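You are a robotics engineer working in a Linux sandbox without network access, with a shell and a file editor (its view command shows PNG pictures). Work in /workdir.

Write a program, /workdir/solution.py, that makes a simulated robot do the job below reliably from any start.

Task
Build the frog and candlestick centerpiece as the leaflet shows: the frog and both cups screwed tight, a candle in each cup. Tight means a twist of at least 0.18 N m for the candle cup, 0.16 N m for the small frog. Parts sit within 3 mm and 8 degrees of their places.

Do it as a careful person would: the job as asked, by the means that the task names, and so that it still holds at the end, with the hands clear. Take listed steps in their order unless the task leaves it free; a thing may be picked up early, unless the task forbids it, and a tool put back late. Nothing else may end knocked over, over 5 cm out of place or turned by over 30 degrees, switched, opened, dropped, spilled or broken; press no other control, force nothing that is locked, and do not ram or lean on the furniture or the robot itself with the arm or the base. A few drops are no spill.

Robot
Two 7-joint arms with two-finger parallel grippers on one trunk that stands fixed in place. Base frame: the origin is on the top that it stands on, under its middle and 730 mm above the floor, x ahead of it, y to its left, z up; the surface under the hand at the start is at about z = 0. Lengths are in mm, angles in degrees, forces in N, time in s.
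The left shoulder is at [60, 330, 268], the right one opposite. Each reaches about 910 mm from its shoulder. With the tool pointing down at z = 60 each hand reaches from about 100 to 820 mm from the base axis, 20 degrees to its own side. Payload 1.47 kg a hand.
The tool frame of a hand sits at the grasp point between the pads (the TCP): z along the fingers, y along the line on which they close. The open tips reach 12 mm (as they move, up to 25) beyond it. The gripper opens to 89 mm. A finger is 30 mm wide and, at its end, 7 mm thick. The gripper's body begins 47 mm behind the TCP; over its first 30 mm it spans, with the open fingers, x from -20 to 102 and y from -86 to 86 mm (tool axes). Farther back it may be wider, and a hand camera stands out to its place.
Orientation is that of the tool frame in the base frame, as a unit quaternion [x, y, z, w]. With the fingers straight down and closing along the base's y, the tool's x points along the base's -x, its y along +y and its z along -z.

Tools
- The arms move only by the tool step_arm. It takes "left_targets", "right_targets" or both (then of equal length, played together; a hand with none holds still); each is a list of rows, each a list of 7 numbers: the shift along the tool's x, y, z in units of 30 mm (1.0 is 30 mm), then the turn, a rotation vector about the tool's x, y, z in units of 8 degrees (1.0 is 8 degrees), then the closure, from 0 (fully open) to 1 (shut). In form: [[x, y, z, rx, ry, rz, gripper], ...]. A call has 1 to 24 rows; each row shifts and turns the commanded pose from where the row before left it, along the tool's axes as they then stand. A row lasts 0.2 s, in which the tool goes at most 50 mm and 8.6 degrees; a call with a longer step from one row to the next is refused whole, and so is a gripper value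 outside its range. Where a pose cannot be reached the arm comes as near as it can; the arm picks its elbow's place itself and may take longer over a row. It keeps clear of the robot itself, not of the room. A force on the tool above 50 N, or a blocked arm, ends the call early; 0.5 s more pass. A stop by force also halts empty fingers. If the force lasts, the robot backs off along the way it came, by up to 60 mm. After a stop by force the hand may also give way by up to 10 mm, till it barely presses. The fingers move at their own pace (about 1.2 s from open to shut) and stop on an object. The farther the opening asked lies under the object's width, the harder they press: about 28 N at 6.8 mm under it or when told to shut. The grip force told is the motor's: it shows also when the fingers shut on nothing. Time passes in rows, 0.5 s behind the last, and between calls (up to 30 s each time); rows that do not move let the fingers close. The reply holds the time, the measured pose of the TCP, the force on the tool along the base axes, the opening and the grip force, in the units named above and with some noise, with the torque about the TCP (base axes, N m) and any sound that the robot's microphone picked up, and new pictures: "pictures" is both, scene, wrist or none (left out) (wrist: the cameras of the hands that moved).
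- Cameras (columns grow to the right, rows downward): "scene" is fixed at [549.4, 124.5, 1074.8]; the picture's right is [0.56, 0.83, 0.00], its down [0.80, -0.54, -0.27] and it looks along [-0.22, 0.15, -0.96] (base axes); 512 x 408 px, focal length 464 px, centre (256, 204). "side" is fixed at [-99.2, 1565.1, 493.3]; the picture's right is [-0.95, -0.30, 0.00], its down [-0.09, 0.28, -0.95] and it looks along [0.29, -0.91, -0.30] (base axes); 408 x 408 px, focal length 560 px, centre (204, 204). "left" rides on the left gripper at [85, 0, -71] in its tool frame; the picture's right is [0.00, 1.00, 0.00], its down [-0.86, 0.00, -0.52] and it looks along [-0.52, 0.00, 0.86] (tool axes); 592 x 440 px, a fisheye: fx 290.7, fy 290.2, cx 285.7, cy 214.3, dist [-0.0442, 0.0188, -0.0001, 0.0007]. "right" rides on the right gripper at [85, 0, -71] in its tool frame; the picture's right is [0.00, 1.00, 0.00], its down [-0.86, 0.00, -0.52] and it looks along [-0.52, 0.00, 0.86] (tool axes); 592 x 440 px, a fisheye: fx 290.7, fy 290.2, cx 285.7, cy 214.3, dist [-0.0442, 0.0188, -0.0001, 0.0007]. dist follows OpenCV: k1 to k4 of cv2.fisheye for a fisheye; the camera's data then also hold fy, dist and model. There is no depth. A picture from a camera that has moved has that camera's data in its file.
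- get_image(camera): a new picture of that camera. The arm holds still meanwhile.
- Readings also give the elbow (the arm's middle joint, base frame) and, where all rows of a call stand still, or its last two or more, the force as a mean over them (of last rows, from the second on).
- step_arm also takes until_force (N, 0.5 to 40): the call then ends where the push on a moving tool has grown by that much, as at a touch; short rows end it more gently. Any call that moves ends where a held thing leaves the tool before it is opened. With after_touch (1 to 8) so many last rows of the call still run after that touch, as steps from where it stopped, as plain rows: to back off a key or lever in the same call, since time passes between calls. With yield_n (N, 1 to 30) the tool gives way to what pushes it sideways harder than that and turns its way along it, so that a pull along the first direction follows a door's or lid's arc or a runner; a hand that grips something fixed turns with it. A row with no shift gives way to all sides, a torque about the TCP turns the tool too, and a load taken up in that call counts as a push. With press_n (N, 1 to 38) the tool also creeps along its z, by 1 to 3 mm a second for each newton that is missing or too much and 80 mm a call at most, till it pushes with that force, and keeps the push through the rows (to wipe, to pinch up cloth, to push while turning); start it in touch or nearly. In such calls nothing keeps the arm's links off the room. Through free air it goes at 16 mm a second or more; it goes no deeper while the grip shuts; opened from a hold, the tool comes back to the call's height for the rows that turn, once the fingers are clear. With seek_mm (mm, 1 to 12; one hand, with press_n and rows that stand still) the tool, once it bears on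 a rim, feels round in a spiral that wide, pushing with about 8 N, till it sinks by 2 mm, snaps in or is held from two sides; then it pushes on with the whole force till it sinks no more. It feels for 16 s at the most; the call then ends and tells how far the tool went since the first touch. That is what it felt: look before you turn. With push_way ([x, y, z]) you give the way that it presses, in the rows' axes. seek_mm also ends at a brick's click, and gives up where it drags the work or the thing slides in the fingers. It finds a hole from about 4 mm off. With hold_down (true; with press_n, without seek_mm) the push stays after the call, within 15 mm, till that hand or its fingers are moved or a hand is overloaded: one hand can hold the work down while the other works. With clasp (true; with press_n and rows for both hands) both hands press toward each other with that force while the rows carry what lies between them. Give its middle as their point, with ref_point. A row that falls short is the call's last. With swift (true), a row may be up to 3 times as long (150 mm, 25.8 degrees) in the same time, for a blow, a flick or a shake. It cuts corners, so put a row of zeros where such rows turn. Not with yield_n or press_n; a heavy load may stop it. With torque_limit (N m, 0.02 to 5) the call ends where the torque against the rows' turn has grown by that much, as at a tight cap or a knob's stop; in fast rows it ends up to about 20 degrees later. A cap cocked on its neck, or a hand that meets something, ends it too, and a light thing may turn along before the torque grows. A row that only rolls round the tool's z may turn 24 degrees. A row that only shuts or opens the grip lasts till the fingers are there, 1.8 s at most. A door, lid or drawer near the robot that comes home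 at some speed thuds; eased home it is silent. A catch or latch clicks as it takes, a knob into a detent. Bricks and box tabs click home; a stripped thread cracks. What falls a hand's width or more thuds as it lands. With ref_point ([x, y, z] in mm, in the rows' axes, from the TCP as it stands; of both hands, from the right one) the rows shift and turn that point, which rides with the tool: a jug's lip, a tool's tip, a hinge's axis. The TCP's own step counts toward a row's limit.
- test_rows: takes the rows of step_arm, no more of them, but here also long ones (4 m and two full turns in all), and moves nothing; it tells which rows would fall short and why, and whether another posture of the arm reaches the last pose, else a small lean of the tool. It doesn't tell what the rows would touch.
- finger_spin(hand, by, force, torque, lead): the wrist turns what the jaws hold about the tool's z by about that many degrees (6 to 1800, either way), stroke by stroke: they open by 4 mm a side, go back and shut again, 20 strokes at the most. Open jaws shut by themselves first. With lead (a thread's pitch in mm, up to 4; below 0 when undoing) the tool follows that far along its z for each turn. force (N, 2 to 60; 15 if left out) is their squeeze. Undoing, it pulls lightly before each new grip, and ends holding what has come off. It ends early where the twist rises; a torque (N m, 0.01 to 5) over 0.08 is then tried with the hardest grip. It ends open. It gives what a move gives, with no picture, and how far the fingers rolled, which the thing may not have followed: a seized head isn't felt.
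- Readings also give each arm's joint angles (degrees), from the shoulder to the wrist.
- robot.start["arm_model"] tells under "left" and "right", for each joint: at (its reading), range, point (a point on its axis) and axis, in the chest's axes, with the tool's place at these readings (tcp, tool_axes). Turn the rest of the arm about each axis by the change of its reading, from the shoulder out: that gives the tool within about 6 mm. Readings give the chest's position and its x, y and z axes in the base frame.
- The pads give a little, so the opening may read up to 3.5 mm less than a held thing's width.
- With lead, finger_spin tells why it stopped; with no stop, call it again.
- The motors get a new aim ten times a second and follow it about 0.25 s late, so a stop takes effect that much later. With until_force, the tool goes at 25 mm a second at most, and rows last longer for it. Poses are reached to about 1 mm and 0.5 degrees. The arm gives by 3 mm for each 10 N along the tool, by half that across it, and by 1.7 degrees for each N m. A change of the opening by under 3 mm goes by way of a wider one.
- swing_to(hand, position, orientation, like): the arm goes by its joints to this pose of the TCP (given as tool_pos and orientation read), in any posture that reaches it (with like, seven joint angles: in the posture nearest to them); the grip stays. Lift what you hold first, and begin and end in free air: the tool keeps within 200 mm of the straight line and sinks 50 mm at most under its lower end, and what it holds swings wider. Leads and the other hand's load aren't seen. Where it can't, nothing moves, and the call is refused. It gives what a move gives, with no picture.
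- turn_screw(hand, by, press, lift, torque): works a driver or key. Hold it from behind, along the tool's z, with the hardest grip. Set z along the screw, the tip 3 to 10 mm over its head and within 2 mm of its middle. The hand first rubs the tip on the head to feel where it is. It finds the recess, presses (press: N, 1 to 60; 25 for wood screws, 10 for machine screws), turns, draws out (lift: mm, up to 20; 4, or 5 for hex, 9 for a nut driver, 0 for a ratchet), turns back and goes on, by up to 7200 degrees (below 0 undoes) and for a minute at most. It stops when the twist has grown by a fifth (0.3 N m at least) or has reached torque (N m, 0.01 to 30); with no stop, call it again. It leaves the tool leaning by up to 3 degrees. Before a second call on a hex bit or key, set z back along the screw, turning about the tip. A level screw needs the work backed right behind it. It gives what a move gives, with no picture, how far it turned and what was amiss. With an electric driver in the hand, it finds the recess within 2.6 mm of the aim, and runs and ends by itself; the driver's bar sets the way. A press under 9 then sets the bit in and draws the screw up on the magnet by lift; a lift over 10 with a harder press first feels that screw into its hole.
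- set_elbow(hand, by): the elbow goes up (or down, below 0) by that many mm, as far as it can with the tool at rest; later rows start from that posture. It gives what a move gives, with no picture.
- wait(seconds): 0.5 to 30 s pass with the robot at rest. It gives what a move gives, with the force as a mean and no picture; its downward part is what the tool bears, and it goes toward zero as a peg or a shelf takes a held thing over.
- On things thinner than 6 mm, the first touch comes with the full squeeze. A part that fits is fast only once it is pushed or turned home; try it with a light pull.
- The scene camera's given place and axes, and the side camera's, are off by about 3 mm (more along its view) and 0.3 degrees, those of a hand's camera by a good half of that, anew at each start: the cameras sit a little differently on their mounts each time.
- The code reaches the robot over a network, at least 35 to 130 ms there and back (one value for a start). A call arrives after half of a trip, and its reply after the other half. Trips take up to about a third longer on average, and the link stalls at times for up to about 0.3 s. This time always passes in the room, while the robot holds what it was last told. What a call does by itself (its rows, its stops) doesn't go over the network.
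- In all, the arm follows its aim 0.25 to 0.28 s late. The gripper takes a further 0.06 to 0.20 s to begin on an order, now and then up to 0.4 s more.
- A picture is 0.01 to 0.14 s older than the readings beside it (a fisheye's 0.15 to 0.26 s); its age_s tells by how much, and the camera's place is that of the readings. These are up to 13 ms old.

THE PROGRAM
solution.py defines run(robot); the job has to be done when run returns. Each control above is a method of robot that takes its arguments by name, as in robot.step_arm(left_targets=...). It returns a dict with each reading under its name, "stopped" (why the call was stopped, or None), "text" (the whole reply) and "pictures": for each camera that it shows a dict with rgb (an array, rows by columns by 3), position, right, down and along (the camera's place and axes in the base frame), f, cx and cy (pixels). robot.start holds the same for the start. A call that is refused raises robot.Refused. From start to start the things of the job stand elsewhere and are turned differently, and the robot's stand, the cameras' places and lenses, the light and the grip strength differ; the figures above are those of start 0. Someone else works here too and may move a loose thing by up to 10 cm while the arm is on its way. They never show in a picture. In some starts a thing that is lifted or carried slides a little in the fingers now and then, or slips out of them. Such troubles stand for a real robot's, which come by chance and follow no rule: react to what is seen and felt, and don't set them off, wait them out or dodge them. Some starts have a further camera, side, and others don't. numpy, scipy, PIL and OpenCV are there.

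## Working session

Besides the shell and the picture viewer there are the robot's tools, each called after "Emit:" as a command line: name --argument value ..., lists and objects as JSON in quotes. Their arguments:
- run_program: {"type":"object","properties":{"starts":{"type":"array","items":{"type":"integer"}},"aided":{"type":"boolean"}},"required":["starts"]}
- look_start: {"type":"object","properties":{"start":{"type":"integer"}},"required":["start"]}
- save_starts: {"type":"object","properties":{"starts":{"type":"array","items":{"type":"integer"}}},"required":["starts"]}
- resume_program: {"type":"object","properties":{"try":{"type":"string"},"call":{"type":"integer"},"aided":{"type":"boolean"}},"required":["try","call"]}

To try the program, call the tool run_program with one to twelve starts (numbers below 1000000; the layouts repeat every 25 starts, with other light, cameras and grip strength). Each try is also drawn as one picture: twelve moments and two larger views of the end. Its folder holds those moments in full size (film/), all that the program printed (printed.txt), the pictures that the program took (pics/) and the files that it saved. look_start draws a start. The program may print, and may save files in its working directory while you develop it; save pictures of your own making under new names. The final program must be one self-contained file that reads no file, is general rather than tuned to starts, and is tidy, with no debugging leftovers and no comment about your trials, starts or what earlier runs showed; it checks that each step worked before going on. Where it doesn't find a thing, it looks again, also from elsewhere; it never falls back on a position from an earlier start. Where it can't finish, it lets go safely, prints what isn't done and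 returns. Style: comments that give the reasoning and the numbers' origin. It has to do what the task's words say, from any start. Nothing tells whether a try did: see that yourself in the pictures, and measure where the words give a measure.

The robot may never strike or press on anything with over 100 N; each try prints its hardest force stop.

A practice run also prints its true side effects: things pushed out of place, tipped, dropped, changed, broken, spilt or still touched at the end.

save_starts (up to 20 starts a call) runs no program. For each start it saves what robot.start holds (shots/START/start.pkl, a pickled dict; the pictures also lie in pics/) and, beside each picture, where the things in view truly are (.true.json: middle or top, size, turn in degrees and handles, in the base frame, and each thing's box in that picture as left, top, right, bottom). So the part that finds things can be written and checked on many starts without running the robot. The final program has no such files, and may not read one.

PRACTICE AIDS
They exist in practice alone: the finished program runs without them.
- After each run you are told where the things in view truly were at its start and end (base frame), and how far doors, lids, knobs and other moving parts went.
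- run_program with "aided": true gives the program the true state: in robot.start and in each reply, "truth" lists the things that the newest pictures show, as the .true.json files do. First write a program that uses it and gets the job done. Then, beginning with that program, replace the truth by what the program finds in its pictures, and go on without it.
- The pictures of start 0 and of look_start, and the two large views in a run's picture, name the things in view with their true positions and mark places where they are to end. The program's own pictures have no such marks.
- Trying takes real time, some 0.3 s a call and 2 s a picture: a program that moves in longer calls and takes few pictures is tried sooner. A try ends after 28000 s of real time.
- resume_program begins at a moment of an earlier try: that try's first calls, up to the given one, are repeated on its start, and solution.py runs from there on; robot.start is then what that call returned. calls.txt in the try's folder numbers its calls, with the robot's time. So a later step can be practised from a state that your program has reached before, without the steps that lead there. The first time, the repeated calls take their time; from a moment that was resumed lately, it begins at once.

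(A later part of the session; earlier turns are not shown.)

```bash
cd /workdir && cat src/p5*.py
```

```text
# -------------------------------------------------------------------------------------- the job

# A held part: the middle of its underside in the tool frame, and the lean that sets it upright.
# A rough one isn't held exactly enough for a rod; it has to be stood on the table first.
Load = namedtuple("Load", "name foot lean rough", defaults=[False])
# How a hand gets to its work: gate is a pose at carrying height, hover is where it takes a look.
Way = namedtuple("Way", "score hand gate hover goal load")

TIGHT = {"frog": 0.16, "candle cup": 0.18}  # N m, from the task
LIGHT_TOUCH = 3  # seven times the force reading's noise
MOST_LEAN = (-65, 50)  # beyond these, the forearm or the camera meets the table
TWISTS = range(-MOST_TWIST, MOST_TWIST + 1, 10)


class GiveUp(Exception):
    """The job can't be finished."""


def grasp(name, lean):
    """How a part sits in the fingers when it is taken off the table at this lean. A leaning finger
    is lowest at one corner (15 mm from its middle), so the part is taken 6 mm inside that corner."""
    kind = KINDS[name]
    pad = np.array([9 * np.sign(lean), 0, finger_tip(kind.width)])
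    height = kind.reach + 6 * abs(np.sin(np.radians(lean)))
    return Load(name, pad - height * up_at(lean), lean)


def grasp_fallen(part, lean):
    """The same for a fallen part, whose foot is the spot under its girth. That goes 10 mm inside
    the finger tips, or as near to there as the table lets their lower corner come."""
    girth, tip = part.girth(), finger_tip(2 * RADIUS[part.name])
    foot = [0, 0, tip - 10] - (girth - part.below(girth))[2] * up_at(lean)
    corner_height = ([15 * np.sign(lean), 0, tip] - foot) @ up_at(lean)
    return Load(part.name, foot + min(corner_height - 1.5, 0) * up_at(lean), lean)


def righted(part, position, axes):
    """The load that a fallen part makes in a hand at this pose, and by how much it will be short
    of standing when it is let go (3 mm of height count as a degree). The hand can't turn a part
    right over: a flat one topples the rest of the way, a long one takes a second round."""
    axis = unit(part.axis @ axes * [1, 0, 1])  # the jaws set it square to themselves
    girth = (part.girth() - position) @ axes * [1, 0, 1]
    points = circles(KINDS[part.name].profile, girth - np.linalg.norm(part.girth() - part.foot) * axis, axis)
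    wanted = np.degrees(np.arctan2(-axis[0], -axis[2]))
    lean = np.clip(wanted, *MOST_LEAN)
    up, shape = up_at(lean), hand_shape(2 * RADIUS[part.name])
    underside = (points @ up).min()
    lowest = min(underside, (shape[:, :3] @ up - shape[:, 3] - 5 * (shape[:, 2] < -45)).min())
    load = Load(part.name, girth + (lowest - girth @ up) * up, lean, rough=True)
    return load, abs(wanted - lean) + (underside - lowest) / 3


def likeness(way, other):
    """1 for the same way, falling to 0 for one that is turned by 60 degrees or goes elsewhere."""
    if way.hand is not other.hand or apart(way.goal[0], other.goal[0]) > 40:
        return 0
    return ramp(np.linalg.norm(spin_of(way.goal[1].T @ other.goal[1])), 60, 0)


class Job:
    def __init__(self, robot):
        self.robot, self.hands = robot, [Hand(robot, side) for side in SHOULDERS]
        self.calibration, self.table, self.busy = Calibration(self.hands), None, None
        self.tried = []  # the ways taken in this step
        self.last_seen = None  # where to begin the search for a part that is missing
        self.searched = []  # the pictures of the last such search
        self.base_lost = self.base_searched = False

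    # ---- getting about

    def carrying_height(self, load=None):
        """30 mm between the tallest thing and the finger tips, or the rim of a tilted load."""
        tallest = max(self.table.base.top(rod) for rod in RODS) if self.table else 0
        return max(270, tallest + 30 + (max(load.foot[2], 25) + 12 if load else 25))

    def holder(self):
        return next((hand for hand in self.hands if hand.load), None)

    def park(self, hand):
        self.travel(hand, hand.round_shoulder(90 * hand.outward, 380, 340, np.clip(hand.twist, -90, 90)))

    def call_up(self, hand):
        """One arm works at a time; the other waits out at its side."""
        if self.busy not in (None, hand):
            self.park(self.busy)
        self.busy = hand

    def untwist(self, hand):
        """Once the third joint has gone half round, joint limits keep the elbow low. At this pose
        the upper arm stands upright, so the first and third joints can turn back with the hand at rest."""
        pose = hand.round_shoulder(90 * hand.outward, 480, 340, 0)
        self.travel(hand, pose)
        with suppress(self.robot.Refused):
            reply = self.robot.swing_to(hand=hand.side, position=pose[0].tolist(), like=[-90, 0, 0, 98, 0, 81, 0],
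                                        orientation=Rotation.from_matrix(pose[1]).as_quat().tolist())
            hand.read(reply, resync=True)

    def roomiest_arc(self, hand, gate):
        arcs = [hand.arc(gate, pace) for pace in (1, 0.5, 2, 0.25, 4)]
        if self.table is None:
            return arcs[0]
        shape = hand_shape(hand.opening)
        return max(arcs, key=lambda arc: self.table.clearance(hand, *map(np.array, zip(*arc)), shape).min())

    def travel(self, hand, gate, rest=0):
        hand.rise(self.carrying_height(hand.load))
        if hand.follow(self.roomiest_arc(hand, gate) + [gate] * rest):
            setback = Setback(hand.stopped)
            self.last_seen = hand.position
            if hand.position[0] < 200:  # the robot's own parts all stand behind the hand
                hand.go(hand.position + [70, 0, 0])
            raise setback

    def ways(self, hand, load, target, back, ignore, twists=TWISTS):
        """Every way for this hand to bring a load's foot to target, scored by the room it leaves.
        The last back mm run along the fingers toward a loose part, otherwise straight down."""
        azimuth, twists = bearing(target - hand.shoulder), np.array(twists)
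        axes = np.array([tool_axes(azimuth + twist, load.lean) for twist in twists]).reshape(-1, 3, 3)
        goals = target - axes @ load.foot
        hovers = goals + back * (-axes[..., 2] if isinstance(ignore, Part) else UP)
        usable = hand.reaches(goals, axes) & hand.reaches(hovers, axes)
        if not usable.any():
            return []
        twists, axes, goals, hovers = twists[usable], axes[usable], goals[usable], hovers[usable]
        gates = hand.gates(hovers, self.carrying_height(load))
        stations = [(gates + share * (hovers - gates),
                     np.array([tool_axes(azimuth + twist, share * load.lean) for twist in twists]))
                    for share in (0, 0.25, 0.5, 0.75)]
        stations += [(hovers + share * (goals - hovers), axes) for share in (0, 0.4, 0.7, 1)]
        rim = circles([(RADIUS[load.name], 3)], load.foot, axes[0].T @ UP, 8)
        shape = np.vstack([hand_shape(wide(load.name)), np.column_stack([rim, np.full(8, -6)])])
        room = self.table.clearance(hand, *map(np.array, zip(*stations)), shape, ignore).min(0)
        scores = room + np.minimum(room - 3, 0) * 3 - np.abs(twists) / 60 - min(abs(load.lean), 25) / 4
        return [Way(score, hand, (gate, tool_axes(azimuth + twist)), (hover, turned), (goal, turned), load)
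                for score, twist, gate, hover, goal, turned in zip(scores, twists, gates, hovers, goals, axes)]

    def choose(self, ways):
        """The best way that the arm can really follow; what has failed once counts for less."""
        ways = [way for way in ways if way.score > -20]
        for way in sorted(ways, key=lambda way: 4 * sum(likeness(way, old) for old in self.tried) - way.score)[:40]:
            self.call_up(way.hand)
            if way.hand.can_follow(self.roomiest_arc(way.hand, way.gate)[::-3][::-1] + [way.hover, way.goal]):
                self.tried.append(way)
                return way
        raise Setback("no way there")

    @contextmanager
    def visit(self, ways):
        """Brings a hand to the hover pose of the best way and, come what may, back out again."""
        way = self.choose(ways)
        hand = way.hand
        if hand.load is None:
            hand.open_to(wide(way.load.name))
        self.travel(hand, way.gate)
        hand.raise_elbow()
        try:
            if hand.go(*way.hover, rest=2, **({"until_force": 2 * LIGHT_TOUCH} if way.score < 3 else {})):
                raise Setback(hand.stopped)
            hand.raise_elbow()
            yield way
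        finally:
            self.last_seen = hand.position
            self.back_off(way)
            hand.go(way.gate[0], tool_axes(bearing(hand.aim[1][:, 0])))

    def back_off(self, way, rest=0):
        """Back to the hover pose's level, parallel to the way in."""
        hand, out = way.hand, unit(way.hover[0] - way.goal[0])
        to_go = (way.hover[0] - hand.aim[0]) @ out
        if to_go > 2:
            hand.go(hand.aim[0] + to_go * out, stride=20, rest=rest)

    # ---- looking

    def sweep(self):
        """Pictures of the whole table: each hand swings out and back with its camera turned to
        one side and then to the other, so that every spot is seen from several directions."""
        views = []
        for hand in self.hands:
            self.call_up(hand)
            twist, azimuths = 90 * np.sign(hand.twist or 1), [90, 55, 20, -15, -50]
            if hand.load is None:
                hand.open_to(89)
            for azimuth, turned in ([(azimuth, twist) for azimuth in azimuths] + [(-50, 0)]
                                    + [(azimuth, -twist) for azimuth in azimuths[::-1]]):
                height = self.carrying_height(hand.load) + 20
                self.travel(hand, hand.round_shoulder(azimuth * hand.outward, 380, height, turned), rest=2)
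                views.append(hand.look())
        return views

    def survey(self):
        for hand in self.hands:
            hand.rise(340)
        for hand in sorted(self.hands, key=lambda hand: -hand.outward * hand.polar(hand.aim)[0]):
            self.park(hand)
        names = [name for name, _ in STEPS]
        views = [View(self.robot.get_image(camera="scene")["pictures"]["scene"])] + self.sweep()
        sighted = sight_parts(views, set(names))
        for part in take_stock(sighted, names):
            for view in views:
                self.calibration.add(view, part)
        self.calibration.solve()
        for view in views[1:]:
            view.remount(view.hand.mount)
        base = find_base(views, {rod: [] for rod in RODS}) or find_base(self.sweep(), {rod: [] for rod in RODS})
        if base is None:
            raise GiveUp("the base was not found")
        parts = take_stock([fit_part(views, part.name, part.foot, 6) for part in sighted], names)
        self.table = Table(views, base, parts)

    def check_neighbours(self, view, target):
        """Someone may have moved a part near the hand's way. True if one is now elsewhere."""
        moved = False
        for index, part in enumerate(self.table.parts):
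            if (part is not target and part.upright and apart(part.foot, view.tcp) < 200
                    and in_view(view, part.name, part.foot, 0.9) and fit_part([view], part.name, part.foot, 5).score < 0.3):
                found = next((found for found in sight_parts([view], [part.name]) if self.table.unclaimed(found, part)), None)
                if found and found.score > 0.6 and 8 < apart(found.foot, part.foot) < 130:
                    self.table.parts[index], moved = found, True
        return moved

    def look_round(self, near):
        """Pictures of a place from three sides."""
        hand = min(self.hands, key=lambda hand: abs(apart(near, hand.shoulder) - 350))
        self.call_up(hand)
        if hand.load is None:
            hand.open_to(89)
        azimuth = np.clip(bearing(near - hand.shoulder) * hand.outward, -55, 100) * hand.outward
        radius = np.clip(apart(near, hand.shoulder) - 40, 280, 420)
        views, side = [], np.sign(hand.twist or 1)
        for twist in (100 * side, 0, -100 * side):
            self.travel(hand, hand.round_shoulder(azimuth, radius, self.carrying_height(hand.load), twist), rest=2)
            views.append(hand.look())
        return views

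    def look_for(self, name):
        """Searches where the part was last seen, then everywhere. True if it is on the list again."""
        self.searched = self.look_round(self.last_seen)
        part = self.table.find_stray(self.searched, name, self.last_seen)
        if part.score < GOOD_FIT:
            self.searched += self.sweep()
            part = self.table.find_stray(self.searched, name, self.last_seen)
        if found := part.score > GOOD_FIT - 0.1:
            self.table.parts.append(part)
        return found

    def track_base(self, view, least):
        """Screwing and feeling push the base about a little. False if it is gone."""
        base = self.table.base
        fits = [base.refit([view], 6)]
        if fits[0][1] < least + 0.1:
            fits += [Base(base.middle + along * heading(base.yaw), base.yaw + turned, base.stacks).refit([view], 6)
                     for along in (-12, 0, 12) for turned in range(-16, 17, 4)]
        fit, score = max(fits, key=lambda fit: fit[1])
        if score > least:
            self.table.base = fit
        return score > least

    def look_for_base(self):
        old = self.table.base
        views = self.look_round(old.middle)
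        base = find_base(views, old.stacks) or find_base(views + self.sweep(), old.stacks)
        if base is None:
            raise GiveUp("the base was not found")
        self.table.base, self.base_lost, self.base_searched = base, False, True

    def locate(self, view, part):
        """Corrects a standing part's place from a close picture. False if it doesn't stand there."""
        name, seen = part.name, fit_part([view], part.name, part.foot, 10)
        if name == "frog":  # its outline is only roughly that of a turned part
            part.foot = find_plinth(view, seen.foot)
            return seen.score > FAIR_FIT - 0.1
        # The outline alone would also fit a ball that has rolled, or a part on its head.
        pixel = find_bore(view, name, seen.foot) if name in THREADED else None
        if seen.score < FAIR_FIT or (pixel is None if name in THREADED else mark_shows(view, name, seen.foot, UP) < 0.5):
            return False
        if apart(seen.foot, part.foot) > 4:
            part.place = seen.foot.copy()
        part.foot = seen.foot if pixel is None else view.on_level(pixel, seen.foot[2] + HEIGHT[name]) - HEIGHT[name] * UP
        self.calibration.add(view, part)
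        return True

    def locate_fallen(self, view, part):
        """The same for a fallen part; the close picture also shows best which end is which."""
        views = [view, *nearest(self.searched, part.name, part.foot, 2)]
        seen = fit_fallen(views, part.name, view.project(part.middle()), part.below(part.foot)[2])
< truncated lines 289-317 >
... (load.name in SCREWED and abs(load.lean) > 2):
            return []
        lowest = self.lowest(load, rod)
        # For screwing the wrist begins wound up, so that it can start the thread in one go.
        return self.ways(hand, load, self.table.base.rod(rod, lowest), self.table.base.top(rod) + 60 - lowest,
                         rod, (100, 110, 120) if load.name in SCREWED else TWISTS)

    def lowest(self, load, rod):
        """How low the load can be taken: to its seat, or till the rod's tip is 4 mm from the palm."""
        return max(self.table.base.seat(rod), RODS[rod][1] - (load.foot[2] + 43))

    def ways_to(self, part, rod):
        """Ways to take a standing part; leaning ones only where an upright hand has little room."""
        ways, name = [], part.name
        for hand in self.hands:
            for lean in (0, 10, 15, 20, 25, -10, -15, -20, -25):
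                load = grasp(name, lean)
                found = self.ways(hand, load, part.foot, HEIGHT[name] - KINDS[name].reach + 40, part)
                # Setting a part down on the way is a detour, and so is a change of arms.
                cost = 8 * (bool(found) and not self.rod_ways(hand, load, rod)) + (hand is not self.busy)
                ways += [way._replace(score=way.score - cost) for way in found]
                if lean == 0 and any(way.score - cost > 11 for way in found):
                    break
        return ways

    def ways_to_fallen(self, part):
        """Ways to take a fallen part across its axis; best those that then stand it up in one go."""
        ways, costs = [], []
        for hand in self.hands:
            for lean in (MOST_LEAN[0], -45, -20, 0, 20, 35):
                for way in self.ways(hand, grasp_fallen(part, lean), part.below(part.girth()), 60, part):
                    skew = np.degrees(np.arcsin(abs(part.axis @ way.goal[1][:, 1])))
                    if skew < 20:
                        ways.append(way)
                        costs.append((skew + righted(part, *way.goal)[1]) / 2)
        return [way._replace(score=way.score + min(costs) - cost) for way, cost in zip(ways, costs)]

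    def pick(self, name, rod):
        options = [(way, part) for part in self.table.parts if part.name == name
                   for way in (self.ways_to(part, rod) if part.upright else self.ways_to_fallen(part))]
        with self.visit([way for way, _ in options]) as way:
            part = next(part for option, part in options if option is way)
            hand, (goal, axes), planned = way.hand, way.goal, Part(name, part.foot, axis=part.axis)
            view = hand.look()
            neighbour_moved = self.check_neighbours(view, part)
            if not (self.locate if planned.upright else self.locate_fallen)(view, part):
                self.table.parts.remove(part)
                raise Setback(f"the {name} is not where it was")
            if neighbour_moved or apart(part.girth(), planned.girth()) > 5 or part.axis @ planned.axis < 0.9:
                raise Setback("something has been moved")
            self.reach_round(hand, goal + (part.girth() - planned.girth()) * [1, 1, 0], axes)
            view = hand.look()
            if not self.still_there(view, part):
                raise Setback(f"the {name} is not between the fingers")
            hand.squeeze()
            # A wider grip has caught the part askew, such as the frog by its head.
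            if not (-4 < hand.grip - KINDS[name].width < 2.5 if planned.upright else hand.grip > 15):
                hand.fingers(wide(name))
                raise Setback(f"the {name} does not sit right in the grip")
            if planned.upright:
                hand.load = way.load._replace(foot=self.foot_in_hand(hand, part, view))
            else:
                hand.load = righted(part, hand.position, hand.axes)[0]
            self.table.parts.remove(part)
            self.calibration.solve()
            hand.go(hand.aim[0] + 4 * UP)

    def reach_round(self, hand, goal, axes):
        """Feels its way down round a part; the last 6 mm go in small steps."""
        if (hand.go(goal + 6 * unit(hand.aim[0] - goal), axes, until_force=LIGHT_TOUCH)
                or hand.settle(goal, axes, 0.7, until_force=2 * LIGHT_TOUCH)):
            raise Setback("the fingers did not get round the part")

    def foot_in_hand(self, hand, part, before):
        """The jaws centre a round part, and along the pads it stays where it stood. How they have
        pushed the frog is seen by comparing with the picture from before they closed."""
        if part.name != "frog":
            return (part.foot - hand.position) @ hand.axes * [1, 0, 1]
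        pushed = find_plinth(hand.look(), part.foot) - find_plinth(before, part.foot)
        return (part.foot + pushed - hand.position) @ hand.axes

    def check_load(self):
        """Takes note if the load has slipped out, or slid so far that a narrower part is gripped."""
        hand = self.holder()
        if hand and not hand.holds():
            hand.squeeze()
            print(f"the {hand.load.name} has slipped")
            hand.load = hand.load._replace(rough=True) if hand.grip > 8 else None

    def set_down(self, hand, rod=None):
        """Stands the load on a free spot from where an upright hand can take it to its rod."""
        load, table = hand.load, self.table
        takers = [taker for taker in self.hands if rod is None or self.rod_ways(taker, grasp(load.name, 0), rod)]
        spots = [spot for spot in table.free_spots(table.base.middle)
                 if any(250 < apart(spot, taker.shoulder) < 600 for taker in takers)
                 and 250 < apart(spot, hand.shoulder) < 640 and spot[0] > 130]
        with self.visit([way for spot in spots[:60:5] for way in self.ways(hand, load, spot, 60, None)]) as way:
            goal, axes = way.goal
            if not (hand.go(goal + 8 * UP, until_force=LIGHT_TOUCH)
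                    or hand.settle(goal + 5 * UP, axes, 1, until_force=LIGHT_TOUCH)):
                hand.go(goal - 4 * UP, stride=1.5, until_force=2)
            # A load that has slid touches down early, by 25 mm at the most.
            if not hand.holds() or hand.underside() > 25:
                raise Setback(f"the {load.name} did not get down to the table")
            if not load.rough:  # how a rough one stands has to be seen
                table.parts.append(Part(load.name, (hand.position + hand.axes @ load.foot) * [1, 1, 0]))
            hand.let_go()

    # ---- fitting

    def line_up(self, hand, rod, axes):
        """From the hover pose to 4 mm over the rod's tip or the cup's rim, looking twice on the way."""
        table, mouth = self.table, self.table.base.top(rod)

        def holding_at(height):
            return table.base.rod(rod, height) - axes @ hand.load.foot

        # A base that has just been found from three sides needs less proof.
        self.base_lost = not self.track_base(self.look_at_load(hand), FAIR_FIT - 0.1 * self.base_searched)
        if self.base_lost:
            raise Setback("the base is not where it was")
        if (hand.go(holding_at(mouth + 9), axes, until_force=LIGHT_TOUCH)
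                or hand.settle(holding_at(mouth + 4), axes, until_force=LIGHT_TOUCH)):
            raise Setback("something is in the way above the rod")
        # From so close the hand hides much of the base, which fitted a moment ago.
        if not self.track_base(self.look_at_load(hand), FAIR_FIT - 0.1):
            raise Setback("the base does not show as it should")
        if np.linalg.norm(holding_at(mouth + 4) - hand.position) > 1.5:
            hand.settle(holding_at(mouth + 4), axes, until_force=LIGHT_TOUCH)

    def lower(self, hand, height, stride, force):
        """Lowers the load's underside to this height or till it touches, giving way sideways."""
        drop = hand.underside() - height
        return drop > 1 and hand.go(hand.aim[0] - drop * UP, stride=stride, until_force=force, yield_n=1.5)

    def enter(self, hand, mouth):
        """Gets the hole over the rod, or the candle into the cup. A first touch is often only the
        hole's edge, which a second push gets past; after that the hand feels round for the hole."""
        def on_rim():
            return hand.holds() and hand.underside() > mouth - 3.2

        hand.go(hand.aim[0] - 12 * UP, stride=2, until_force=LIGHT_TOUCH)
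        if on_rim():
            self.lower(hand, mouth - 8, 1.5, LIGHT_TOUCH + 1)
        if on_rim():
            hand.follow([hand.aim] * 3, press_n=5, seek_mm=5, push_way=(-hand.axes.T @ UP).tolist())
        return not on_rim()

    def slide_home(self, hand, rod):
        """Takes the load down as far as the hand can go; the rest of the way it falls by itself.
        Where it gets to its seat, the touch there also proves the height of the stack below."""
        lowest = self.lowest(hand.load, rod)
        seated = lowest == self.table.base.seat(rod)
        for force in (6, 10):
            touched = self.lower(hand, lowest - 7 * seated, 4, force)
            if not hand.holds() or hand.underside() < lowest + 5:
                break
        else:
            raise Setback(f"the {hand.load.name} does not go down")
        if seated and hand.holds() and not touched and hand.underside() < lowest - 5:
            print(f"the stack on the {rod} rod is lower than it should be")

    def screw(self, hand):
        """Starts the thread, makes it tight and lets go."""
        start, name = hand.aim, hand.load.name
        hand.follow([(start[0], start[1] @ turn("z", 10 * row)) for row in range(1, 23)],
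                    press_n=4, torque_limit=0.15, yield_n=2)
        # A thread that has caught holds against a light pull.
        if not hand.go(hand.aim[0] + 8 * UP, stride=1, until_force=LIGHT_TOUCH) or not hand.holds():
            raise Setback("the thread has not caught")
        hand.load = None
        for _ in range(6):
            # Half as much again as is asked for; at twice as much the base turns on the table.
            reply = self.robot.finger_spin(hand=hand.side, by=1800, force=15, torque=1.5 * TIGHT[name], lead=0.9)
            hand.read(reply, resync=True)
            hand.open_to(hand.opening)
            if "torque asked for" in hand.stopped and self.resists(hand, 1.2 * TIGHT[name]):
                if abs(hand.twist) > 120:  # the last joint needs some slack for the way up
                    hand.go(hand.aim[0], hand.aim[1] @ turn("z", 50 * np.sign(hand.twist)))
                return
        raise GiveUp(f"the {name} does not get tight")

    def resists(self, hand, torque):
        """A second, slow try of the twist with a new grip, which a passing jolt can't fool."""
        opening = hand.opening
        hand.fingers(0)
        start = hand.aim
        resisted = hand.follow([(start[0], start[1] @ turn("z", row)) for row in range(1, 11)], torque_limit=torque)
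        hand.fingers(opening)
        return resisted

    def fit(self, hand, ways, rod):
        """Puts the load on its rod. True if it then holds there by its thread, or is seen there."""
        name = hand.load.name
        with self.visit(ways) as way:
            self.line_up(hand, rod, way.goal[1])
            entered = self.enter(hand, self.table.base.top(rod))
            if not hand.holds() or not (entered or name in SCREWED):
                raise Setback(f"the {name} did not go on")
            if name in SCREWED:
                self.screw(hand)
            else:
                self.slide_home(hand, rod)
                hand.let_go()
            self.back_off(way, rest=2)
            view = hand.look()
        if name in SCREWED or self.shows([view], name, rod):
            self.table.base.stacks[rod].append(name)
            self.track_base(view, FAIR_FIT)
            return True
        return False

    def shows(self, views, name, rod):
        """A part in its place fills half of its outline or more with its colour."""
        foot = self.table.base.rod(rod, self.table.base.seat(rod))
        return max(colour_shares(view, name, foot)[0] for view in views) > 0.35

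    # ---- the steps

    def advance(self, name, rod):
        """Does the next thing that this step needs. True once the part is in its place."""
        table = self.table
        if abs(self.busy.joints[2]) > 110:
            self.untwist(self.busy)
        self.check_load()
        if self.base_lost:
            self.look_for_base()
        if hand := self.holder():
            if ways := self.rod_ways(hand, hand.load, rod):
                return self.fit(hand, ways, rod)
            self.set_down(hand, rod)
            return False
        loose, fitted = [part.name for part in table.parts], sum(table.base.stacks.values(), [])
        if (loose + fitted).count(name) < [step[0] for step in STEPS].count(name):
            over_rod = apart(self.last_seen, table.base.rod(rod, 0)) < 40 and name not in SCREWED and self.tried
            if not self.look_for(name):
                # Last held over the rod and nowhere else to be seen, it may be where it belongs.
                if over_rod and self.shows(self.look_round(table.base.rod(rod, 0)), name, rod):
                    table.base.stacks[rod].append(name)
                    return True
                if name not in loose:
                    raise GiveUp(f"the {name} was not found")
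        self.pick(name, rod)
        return False

    def do_step(self, name, rod):
        self.tried, self.last_seen, self.base_searched = [], self.table.base.middle, False
        misses = 0
        for _ in range(24):
            try:
                if self.advance(name, rod):
                    return
            except Setback as setback:
                print(f"{name}: {setback}")
                hand = self.holder()
                misses = misses + 1 if hand else 0
                if misses == 3:  # the grip itself may be at fault
                    hand.load, misses = hand.load._replace(rough=True), 0
        raise GiveUp(f"the {name} could not be put on the {rod} rod")

    def stand_clear(self):
        """Sets down whatever is still held and takes the hand away from the work."""
        for _ in range(4):
            try:
                self.check_load()
                if hand := self.holder():
                    self.set_down(hand)
                if self.busy:
                    self.park(self.busy)
                return
            except (Setback, self.robot.Refused) as setback:
                print(f"standing clear: {setback}")


def run(robot):
    job, to_do = Job(robot), list(STEPS)
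    try:
        job.survey()
        while to_do:
            job.do_step(*to_do[0])
            to_do.pop(0)
    except (GiveUp, Setback, robot.Refused) as trouble:
        print(f"Stopped: {trouble}")
    job.stand_clear()
    print("Not done: " + ", ".join(f"{name} on the {rod} rod" for name, rod in to_do) if to_do else "Done.")
```

```bash
cd /workdir && cat src/p0*.py; sed -n 280,322p src/p5_job.py
```

```text
"""Builds the frog and candlestick centerpiece with two arms and their wrist cameras.

The table is surveyed once; then each part is looked at from close by, gripped, carried to
its rod, felt onto it and checked. Lengths are in mm, angles in degrees, forces in N.
"""
from collections import namedtuple
from contextlib import contextmanager, suppress
from functools import cache

import cv2
import numpy as np
from scipy.optimize import least_squares, linear_sum_assignment
from scipy.spatial.transform import Rotation

# ------------------------------------------------------------------------------------ the kit

Kind = namedtuple("Kind", "colour profile width reach")


def ball_profile(radius, height):
    """Outline of a ball that is cut flat at both ends of its bore."""
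    return [(np.sqrt(radius ** 2 - (z - height / 2) ** 2), z) for z in np.linspace(0, height, 7)]


# profile: (radius, height) corners of the turned outline, measured on close-up pictures.
# width: where the pads meet the part. reach: how high over the part's underside the finger tips
# end. Flat parts need all the depth there is; balls and the vase are held round their widest
# girth; the stem by its straight neck, as the jaws would squeeze its cone out; cups and candles
# high enough for the tips to clear the pan and the cup below them.
KINDS = {
    "finial foot": Kind("green", [(28, 0), (28, 8), (15, 13), (15, 17)], 56, 1.5),
    "tapered stem": Kind("green", [(16, 0), (16, 3), (10.5, 17), (10.5, 22)], 21, 13),
    "finial collar": Kind("green", [(14, 0), (18, 4), (18, 6), (13, 10)], 36, 1.5),
    "finial ball": Kind("green", ball_profile(28, 50), 56, 11),
    "frog": Kind("green", [(20, 0), (20, 7), (21, 20), (17, 42), (9, 56)], 40.5, 1.5),
    "round foot": Kind("white", [(25, 0), (25, 7), (11.5, 14), (11.5, 18)], 50, 1.5),
    "ball bead": Kind("brown", ball_profile(17, 29), 34, 3),
    "vase spindle": Kind("white", [(10, 0), (16, 7), (17.5, 15), (16, 24), (9, 42), (12, 48), (12, 52)], 35, 4),
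    "spacer ring": Kind("brass", [(16, 0), (17, 1.5), (17, 7), (15.5, 9)], 34, 1.5),
    "spool spindle": Kind("blue", [(15, 0), (15, 5), (9, 15), (15, 25), (15, 30)], 30, 1.5),
    "drip pan": Kind("brass", [(14, 0), (25, 6), (25, 10), (24, 11)], 50, 1.5),
    "candle cup": Kind("brass", [(15.5, 0), (15.5, 31), (16.5, 32), (16.5, 34)], 31, 6),
    "candle": Kind("white", [(9.5, 0), (11, 3), (11, 78), (10, 80)], 22, 40),
}
HEIGHT = {name: kind.profile[-1][1] for name, kind in KINDS.items()}
RADIUS = {name: max(r for r, _ in kind.profile) for name, kind in KINDS.items()}
SCREWED = ("frog", "candle cup")
THREADED = tuple(name for name in KINDS if name not in (*SCREWED, "candle"))  # these slide down a rod
TWO_WAY = ("finial collar", "finial ball", "ball bead", "spacer ring", "spool spindle")  # both ends alike
BORE = {name: 3.6 for name in THREADED} | {"candle cup": 11.5}  # radius of the hole on top

BASE_SIZE = (300, 90, 22)
ROD_RADIUS = 2.7
CUP_DEPTH = 21
RODS = {"tall": (105, 179.5), "middle": (0, 128), "short": (-105, 140)}  # along the base, tip height

# The leaflet's steps 2 to 10, in its order.
STEPS = (
    [(name, "middle") for name in ("finial foot", "tapered stem", "finial collar", "finial ball", "frog")]
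    + [(name, "tall") for name in ("round foot", "ball bead", "vase spindle", "spacer ring",
                                   "spool spindle", "drip pan")]
    + [(name, "short") for name in ("round foot", "vase spindle", "ball bead", "drip pan")]
    + [("candle cup", "tall"), ("candle cup", "short"), ("candle", "short"), ("candle", "tall")]
)

# ----------------------------------------------------------------------------------- geometry

UP = np.array([0.0, 0.0, 1.0])
DOWN = np.diag([-1.0, 1.0, -1.0])  # the tool's axes with the fingers straight down


def turn(axis, angle):
    return Rotation.from_euler(axis, angle, degrees=True).as_matrix()


def spin(vector):
    return Rotation.from_rotvec(vector, degrees=True).as_matrix()


def spin_of(matrix):
    return Rotation.from_matrix(matrix).as_rotvec(degrees=True)


def wrap(angle):
    return (angle + 180) % 360 - 180


def heading(angle):
    return np.stack([np.cos(np.radians(angle)), np.sin(np.radians(angle)), 0.0 * angle], -1)


def bearing(vector):
    return np.degrees(np.arctan2(vector[1], vector[0]))


def unit(vectors):
    return vectors / np.maximum(np.linalg.norm(vectors, axis=-1, keepdims=True), 1e-9)


def apart(p, q):
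    """Distance between two points as seen from above."""
    return float(np.hypot(p[0] - q[0], p[1] - q[1]))


def ramp(x, zero, one):
    return np.clip((x - zero) / (one - zero), 0, 1)


def circles(profile, foot, axis=UP, count=32):
    """Points on the circles of a turned outline whose underside has its middle at foot."""
    u = unit(np.cross(axis, [1, 0, 0] if abs(axis[0]) < 0.9 else [0, 1, 0]))
    angles = np.linspace(0, 2 * np.pi, count, endpoint=False)[:, None]
    ring = np.cos(angles) * u + np.sin(angles) * np.cross(axis, u)
    return np.concatenate([foot + z * axis + r * ring for r, z in profile])

            part.place = seen.foot.copy()
        part.foot = seen.foot if pixel is None else view.on_level(pixel, seen.foot[2] + HEIGHT[name]) - HEIGHT[name] * UP
        self.calibration.add(view, part)
        return True

    def locate_fallen(self, view, part):
        """The same for a fallen part; the close picture also shows best which end is which."""
        views = [view, *nearest(self.searched, part.name, part.foot, 2)]
        seen = fit_fallen(views, part.name, view.project(part.middle()), part.below(part.foot)[2])
        part.foot, part.axis = seen.foot, seen.axis
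        return self.still_there(view, part)

    def still_there(self, view, part):
        """In the hand's shade colours are unsure. 40 % or more of a part's edge shows, under 5 % without it."""
        self.calibration.add(view, part)
        edges = close_edges(view, part.name, part.foot) if part.upright else view.outline(part.name, part.foot, part.axis)
        return match([(view, *edges)], LEVEL_SHIFTS, [4, 4])[1][0] > 0.22

    def look_at_load(self, hand):
        """A picture with the load masked out. If the load has slid down in the fingers, its edges
        fit clearly better lower down, and it is taken to hang there from now on."""
        view, load = hand.look(), hand.load
        down = -up_at(load.lean)
        axis, fits = -view.tool @ down, []
        for drop in (0, *range(-12, 28, 4)):
            edges = close_edges(view, load.name, view.tcp + view.tool @ (load.foot + drop * down), axis)
            step, share = match([(view, *edges)], [shift(-axis), shift(view.tool[:, 1])], [2.2, 1.5])
            fits.append((share[0], drop + step[0]))
        share, drop = max(fits)
        if share > max(fits[0][0] + 0.1, 0.35):
            hand.load = load._replace(foot=load.foot + drop * down)
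        view.paint(view.usable, load.name, view.tcp + view.tool @ hand.load.foot, axis, 0)
        return view

    # ---- taking and setting down

    def rod_ways(self, hand, load, rod):
        if load.rough or (load.name in SCREWED and abs(load.lean) > 2):
            return []
        lowest = self.lowest(load, rod)
        # For screwing the wrist begins wound up, so that it can start the thread in one go.
        return self.ways(hand, load, self.table.base.rod(rod, lowest), self.table.base.top(rod) + 60 - lowest,
                         rod, (100, 110, 120) if load.name in SCREWED else TWISTS)
```

```bash
cd /workdir && cat trace.py wrap.py exp_elbow.py exp_fall.py; ls runs | tail -20
```

```text
_ENTER = 'do_step pick fit set_down screw look_for look_for_base slide_home'.split()
_RESULT = 'choose locate locate_fallen still_there shows enter resists'.split()

# ======== development wrapper (not part of the final program) ========
import pickle as _pk, time as _tm, traceback as _tb, builtins as _bi, sys as _sys
np.set_printoptions(precision=1, suppress=True, linewidth=200)
_S = dict(n=0, t=0.0, pics=0, depth=0, t0=_tm.time())
def _log(*a):
    with open('log.txt', 'a') as f: _bi.print('%4d %6.1f' % (_S['n'], _S['t']), *a, file=f)
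def print(*a):
    _log('PRINT', *a); _bi.print('t=%.0f' % _S['t'], *a)
def _fmt(x):
    if isinstance(x, Part): return 'Part(%s %s %.2f%s)' % (x.name, x.middle()[:2], x.score, '' if x.upright else ' tilt %.0f az %.0f' % (np.degrees(np.arccos(x.axis[2])), bearing(x.axis)))
    if isinstance(x, Base): return 'Base(%s %.2f)' % (x.middle[:2], x.yaw)
    if isinstance(x, Way): return 'Way(%.1f %s goal %s yaw %.0f lean %.0f)' % (x.score, x.hand.side, x.goal[0], bearing(x.goal[1][:, 0]), x.load.lean)
    if isinstance(x, Hand): return x.side + ('' if x.load is None else '[%s %s %.1f]%s' % (*x.load[:3], '~' * x.load.rough))
    if isinstance(x, View): return 'pic%s' % getattr(x, 'number', '?')
    if isinstance(x, (list, tuple)): return '(' + ', '.join(map(_fmt, x)) + ')' if len(x) < 7 else '[%d]' % len(x)
    if isinstance(x, (float, np.floating)): return '%.2f' % x
    if isinstance(x, np.ndarray) and x.size == 1: return '%.2f' % x.item()
    if isinstance(x, np.ndarray) and x.shape == (3, 3): return 'R'
    return str(x)
def _trace(owner, name, enter=False):
    f = getattr(owner, name) if owner else globals()[name]
    def g(*a, **k):
        txt = name + ' ' + ' '.join(_fmt(x) for x in a if not isinstance(x, Job))
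        if enter: _log('>>', txt, '(real %.0f)' % (_tm.time() - _S['t0']) if name == 'do_step' else ''); return f(*a, **k)
        r = f(*a, **k); _log('  =', txt, '->', _fmt(r)); return r
    setattr(owner, name, g) if owner else globals().__setitem__(name, g)
class _Robot:
    def __init__(s, r): s.r = r; s.start = r.start; s.Refused = r.Refused
    def __getattr__(s, name):
        def call(**k):
            r = getattr(s.r, name)(**k); _S['n'] += 1; _S['t'] = r.get('time_s', _S['t'])
            if name == 'get_image': _S['truth'] = r.get('truth'); return r
            ex = [l[:230] for l in r['text'].split('\n') if l and not l.startswith(('left_', 'right_', 'chest', 'time_s', 'head pan', 'left joints allow', 'right joints allow'))]
            if name == 'test_rows':
                if 'every row' not in r['text']: _log('   test', ex)
                return r
            side = k.get('hand') or ('left' if 'left_targets' in k else 'right')
            opts = {a: (b if not isinstance(b, list) else len(b)) for a, b in k.items() if a not in ('pictures', 'hand')}
            _S['tq'] = r[side + '_torque'][2]
            if side + '_tool_pos' in r:
                _log('   ', side[0], name[:4], ' '.join('%s=%s' % (a.replace(side + '_targets', 'n'), b) for a, b in opts.items()), np.array(r[side + '_tool_pos']), 'F', np.array(r[side + '_ft_force']),
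                     'T%.2f' % r[side + '_torque'][2], 'op', r[side + '_opening'], r[side + '_finger_force'], 'q', np.array(r[side + '_joint angles']).round().astype(int)[[2, 6]], ex or '')
            return r
        return call
_view_init = View.__init__
def _vi(s, picture, hand=None):
    _view_init(s, picture, hand); _S['pics'] += 1; s.number = n = _S['pics']
    d = {k: v for k, v in picture.items() if k != 'rgb'}; d['png'] = cv2.imencode('.png', picture['rgb'])[1]; d['by'] = _sys._getframe(2).f_code.co_name; d['t'] = _S['t']; d['truth'] = _S.get('truth')
    if hand: d.update(cam=hand.side, tcp=hand.position, opening=hand.opening, mount=hand.mount, load=hand.load and tuple(hand.load))
    J = _S.get('job')
    if J and J.table: d.update(base=(J.table.base.middle, J.table.base.yaw), stacks={k: list(v) for k, v in J.table.base.stacks.items()}, parts=[(p.name, p.foot, p.axis) for p in J.table.parts])
    _pk.dump(d, open('v_%03d.pkl' % n, 'wb'))
View.__init__ = _vi
_job_init = Job.__init__
def _ji(s, r): _job_init(s, r); _S['job'] = s
Job.__init__ = _ji
for _n in _ENTER:
    if hasattr(Job, _n): _trace(Job, _n, True)
for _n in _RESULT:
    if hasattr(Job, _n): _trace(Job, _n)
_tb0 = Job.track_base
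def _tb1(s, v, least):
    r = _tb0(s, v, least); _log('  = track', _fmt(v), r, _fmt(s.table.base), '%.2f' % s.table.base.refit([v], 1)[1], _truth(('three-rod base',))); return r
Job.track_base = _tb1
def _truth(names, near=None):
    return ['%s %s yaw %s tilt %s' % (t['name'], t['centre'], t.get('yaw'), t.get('tilt')) for t in (_S.get('truth') or []) if t['name'] in names and (near is None or apart(t['centre'], near) < 40)]
_ml0 = Job.look_at_load
def _ml1(s, hand):
    old = hand.load; v = _ml0(s, hand)
    if hand.load is not old: _log('  SLID', _fmt(v), old.foot, hand.load.foot)
    for t in _S.get('truth') or []:
        if t['name'].endswith(hand.load.name) and np.linalg.norm(t['centre'] - hand.position) < 60:
            up = v.tool @ tool_axes(0, hand.load.lean).T @ UP
            _log('  TRUE in hand', t['name'], (np.array(t['centre']) - v.tcp - up * t['size'][2] / 2) @ v.tool - hand.load.foot, 'tilt', t.get('tilt'))
    return v
Job.look_at_load = _ml1
_solve = Calibration.solve
def _so(s): _solve(s); _log('  mounts', *[np.array2string(h.mount, precision=2) for h in s.hands])
Calibration.solve = _so
_run = run
def run(robot):
    try: _run(_Robot(robot))
    except Exception: _log(_tb.format_exc()); raise
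    finally: _log('real %.0f s' % (_tm.time() - _S['t0']))
_trace(Table, 'find_stray')
def _exp(robot):
    job = Job(robot)
    for h in job.hands: h.rise(340)
    for h in job.hands: job.park(h)
    for hand in job.hands[::-1]:
        s = hand.side; o = hand.outward; Q = {}
        def show(tag):
            r = robot.wait(seconds=0.5); Q['q'] = np.array(r[s + '_joint angles']); Q['r'] = r; _log('STATE', tag, np.array(r[s + '_tool_pos']), 'q', Q['q'].round(), 'elbow', np.array(r[s + '_elbow']).round())
        def elbow(by):
            r = robot.set_elbow(hand=s, by=by); hand.read(r, True); show('set_elbow %d' % by)
        def to(x, y, z, twist):
            p = np.array([x, y * -o, z], float); job.travel(hand, (p, tool_axes(bearing(p - hand.shoulder) + twist))); show('to')
        def flip(like=None):
            q = Q['q']; like = like or [wrap(q[0] + 180), -q[1], wrap(q[2] + 180), *q[3:]]
            try: r = robot.swing_to(hand=s, position=Q['r'][s + '_tool_pos'], orientation=Q['r'][s + '_orientation'], like=[float(np.clip(a, -170, 170)) for a in like]); hand.read(r, True)
            except robot.Refused as e: _log('STATE refused', e)
            show('flip')
        for radius in (380, 480):
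            to(60, -330 - radius, 340, 0); elbow(-40); flip(); to(330, -437, 300, 0); elbow(400); to(390, -56, 300, 0); elbow(400); to(212, -146, 300, 0); elbow(400)
            to(60, -330 - radius, 340, 0); elbow(400); flip([-90 * o, 0, 0, 90, 0, 90, 0]); elbow(400)
        job.park(hand)
def run(robot):
    try: _exp(_Robot(robot))
    except Exception: _log(_tb.format_exc()); raise
_POOL = ['candle', 'candle cup', 'vase spindle', 'round foot', 'finial ball', 'drip pan', 'ball bead', 'finial foot', 'tapered stem', 'candle cup', 'spool spindle', 'frog', 'candle']
def _exp(robot):
    job = Job(robot); job.survey()
    seed = int(abs(robot.start['right_tool_pos'][0] * 10) + abs(robot.start['left_tool_pos'][1] * 10)); rng = np.random.default_rng(seed)
    for name in list(dict.fromkeys(str(n) for n in rng.permutation(_POOL)))[:4]:
        job.tried = []; flat = HEIGHT[name] < 20
        job.ways_to = lambda part, rod: [w for h in job.hands for l in ((30,) if flat else (0, 10, -10)) for w in job.ways(h, grasp(name, l), part.foot, 70, part)]
        for _ in range(2):
            try: job.pick(name, 'middle'); break
            except Setback as e: print(name, e)
        hand = job.holder()
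        if not hand:
            if [p.name for p in job.table.parts].count(name) < [s[0] for s in STEPS].count(name): job.look_for(name)
            continue
        load = hand.load; axis = up_at(load.lean); lean = -75 if flat else float(rng.choice([-65, 55])); up = up_at(lean)
        shape = hand_shape(hand.opening); middle = load.foot + axis * HEIGHT[name] / 2
        low = min((circles(KINDS[name].profile, load.foot, axis) @ up).min() - 3, (shape[:, :3] @ up - shape[:, 3] - 6).min())
        hand.load = Load(name, middle + (low - middle @ up) * up, lean, True)
        _log('TOPPLE', name); rounds = 0
        for _ in range(12):
            try:
                job.check_load()
                if job.holder(): job.set_down(job.holder(), 'middle'); continue
                if [p.name for p in job.table.parts].count(name) < [s[0] for s in STEPS].count(name):
                    ok = job.look_for(name); p = job.table.parts[-1]
                    _log('FOUND', name, ok, _fmt(p), 'pic', job.searched[0].number, _truth([t['name'] for t in _S['truth'] or [] if t['name'].endswith(name)], p.middle()))
                    if not ok: break
                fallen = [p for p in job.table.parts if p.name == name and not p.upright]
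                if not fallen or rounds == 4: break
                job.ways_to = lambda part, rod: []
                job.pick(name, 'middle'); rounds += 1
            except Setback as e: print(name, e)
        _log('RESULT', name, 'rounds', rounds)
        if job.holder(): break
    job.stand_clear()
def run(robot):
    try: _exp(_Robot(robot))
    except Exception: _log(_tb.format_exc()); raise
024_start4
024_start5
024_start6
024_start7
024_start8
024_start9
025_start25
025_start26
025_start27
025_start28
025_start29
025_start30
025_start31
025_start32
025_start33
025_start34
025_start35
025_start36
026_start4
027_start4
```

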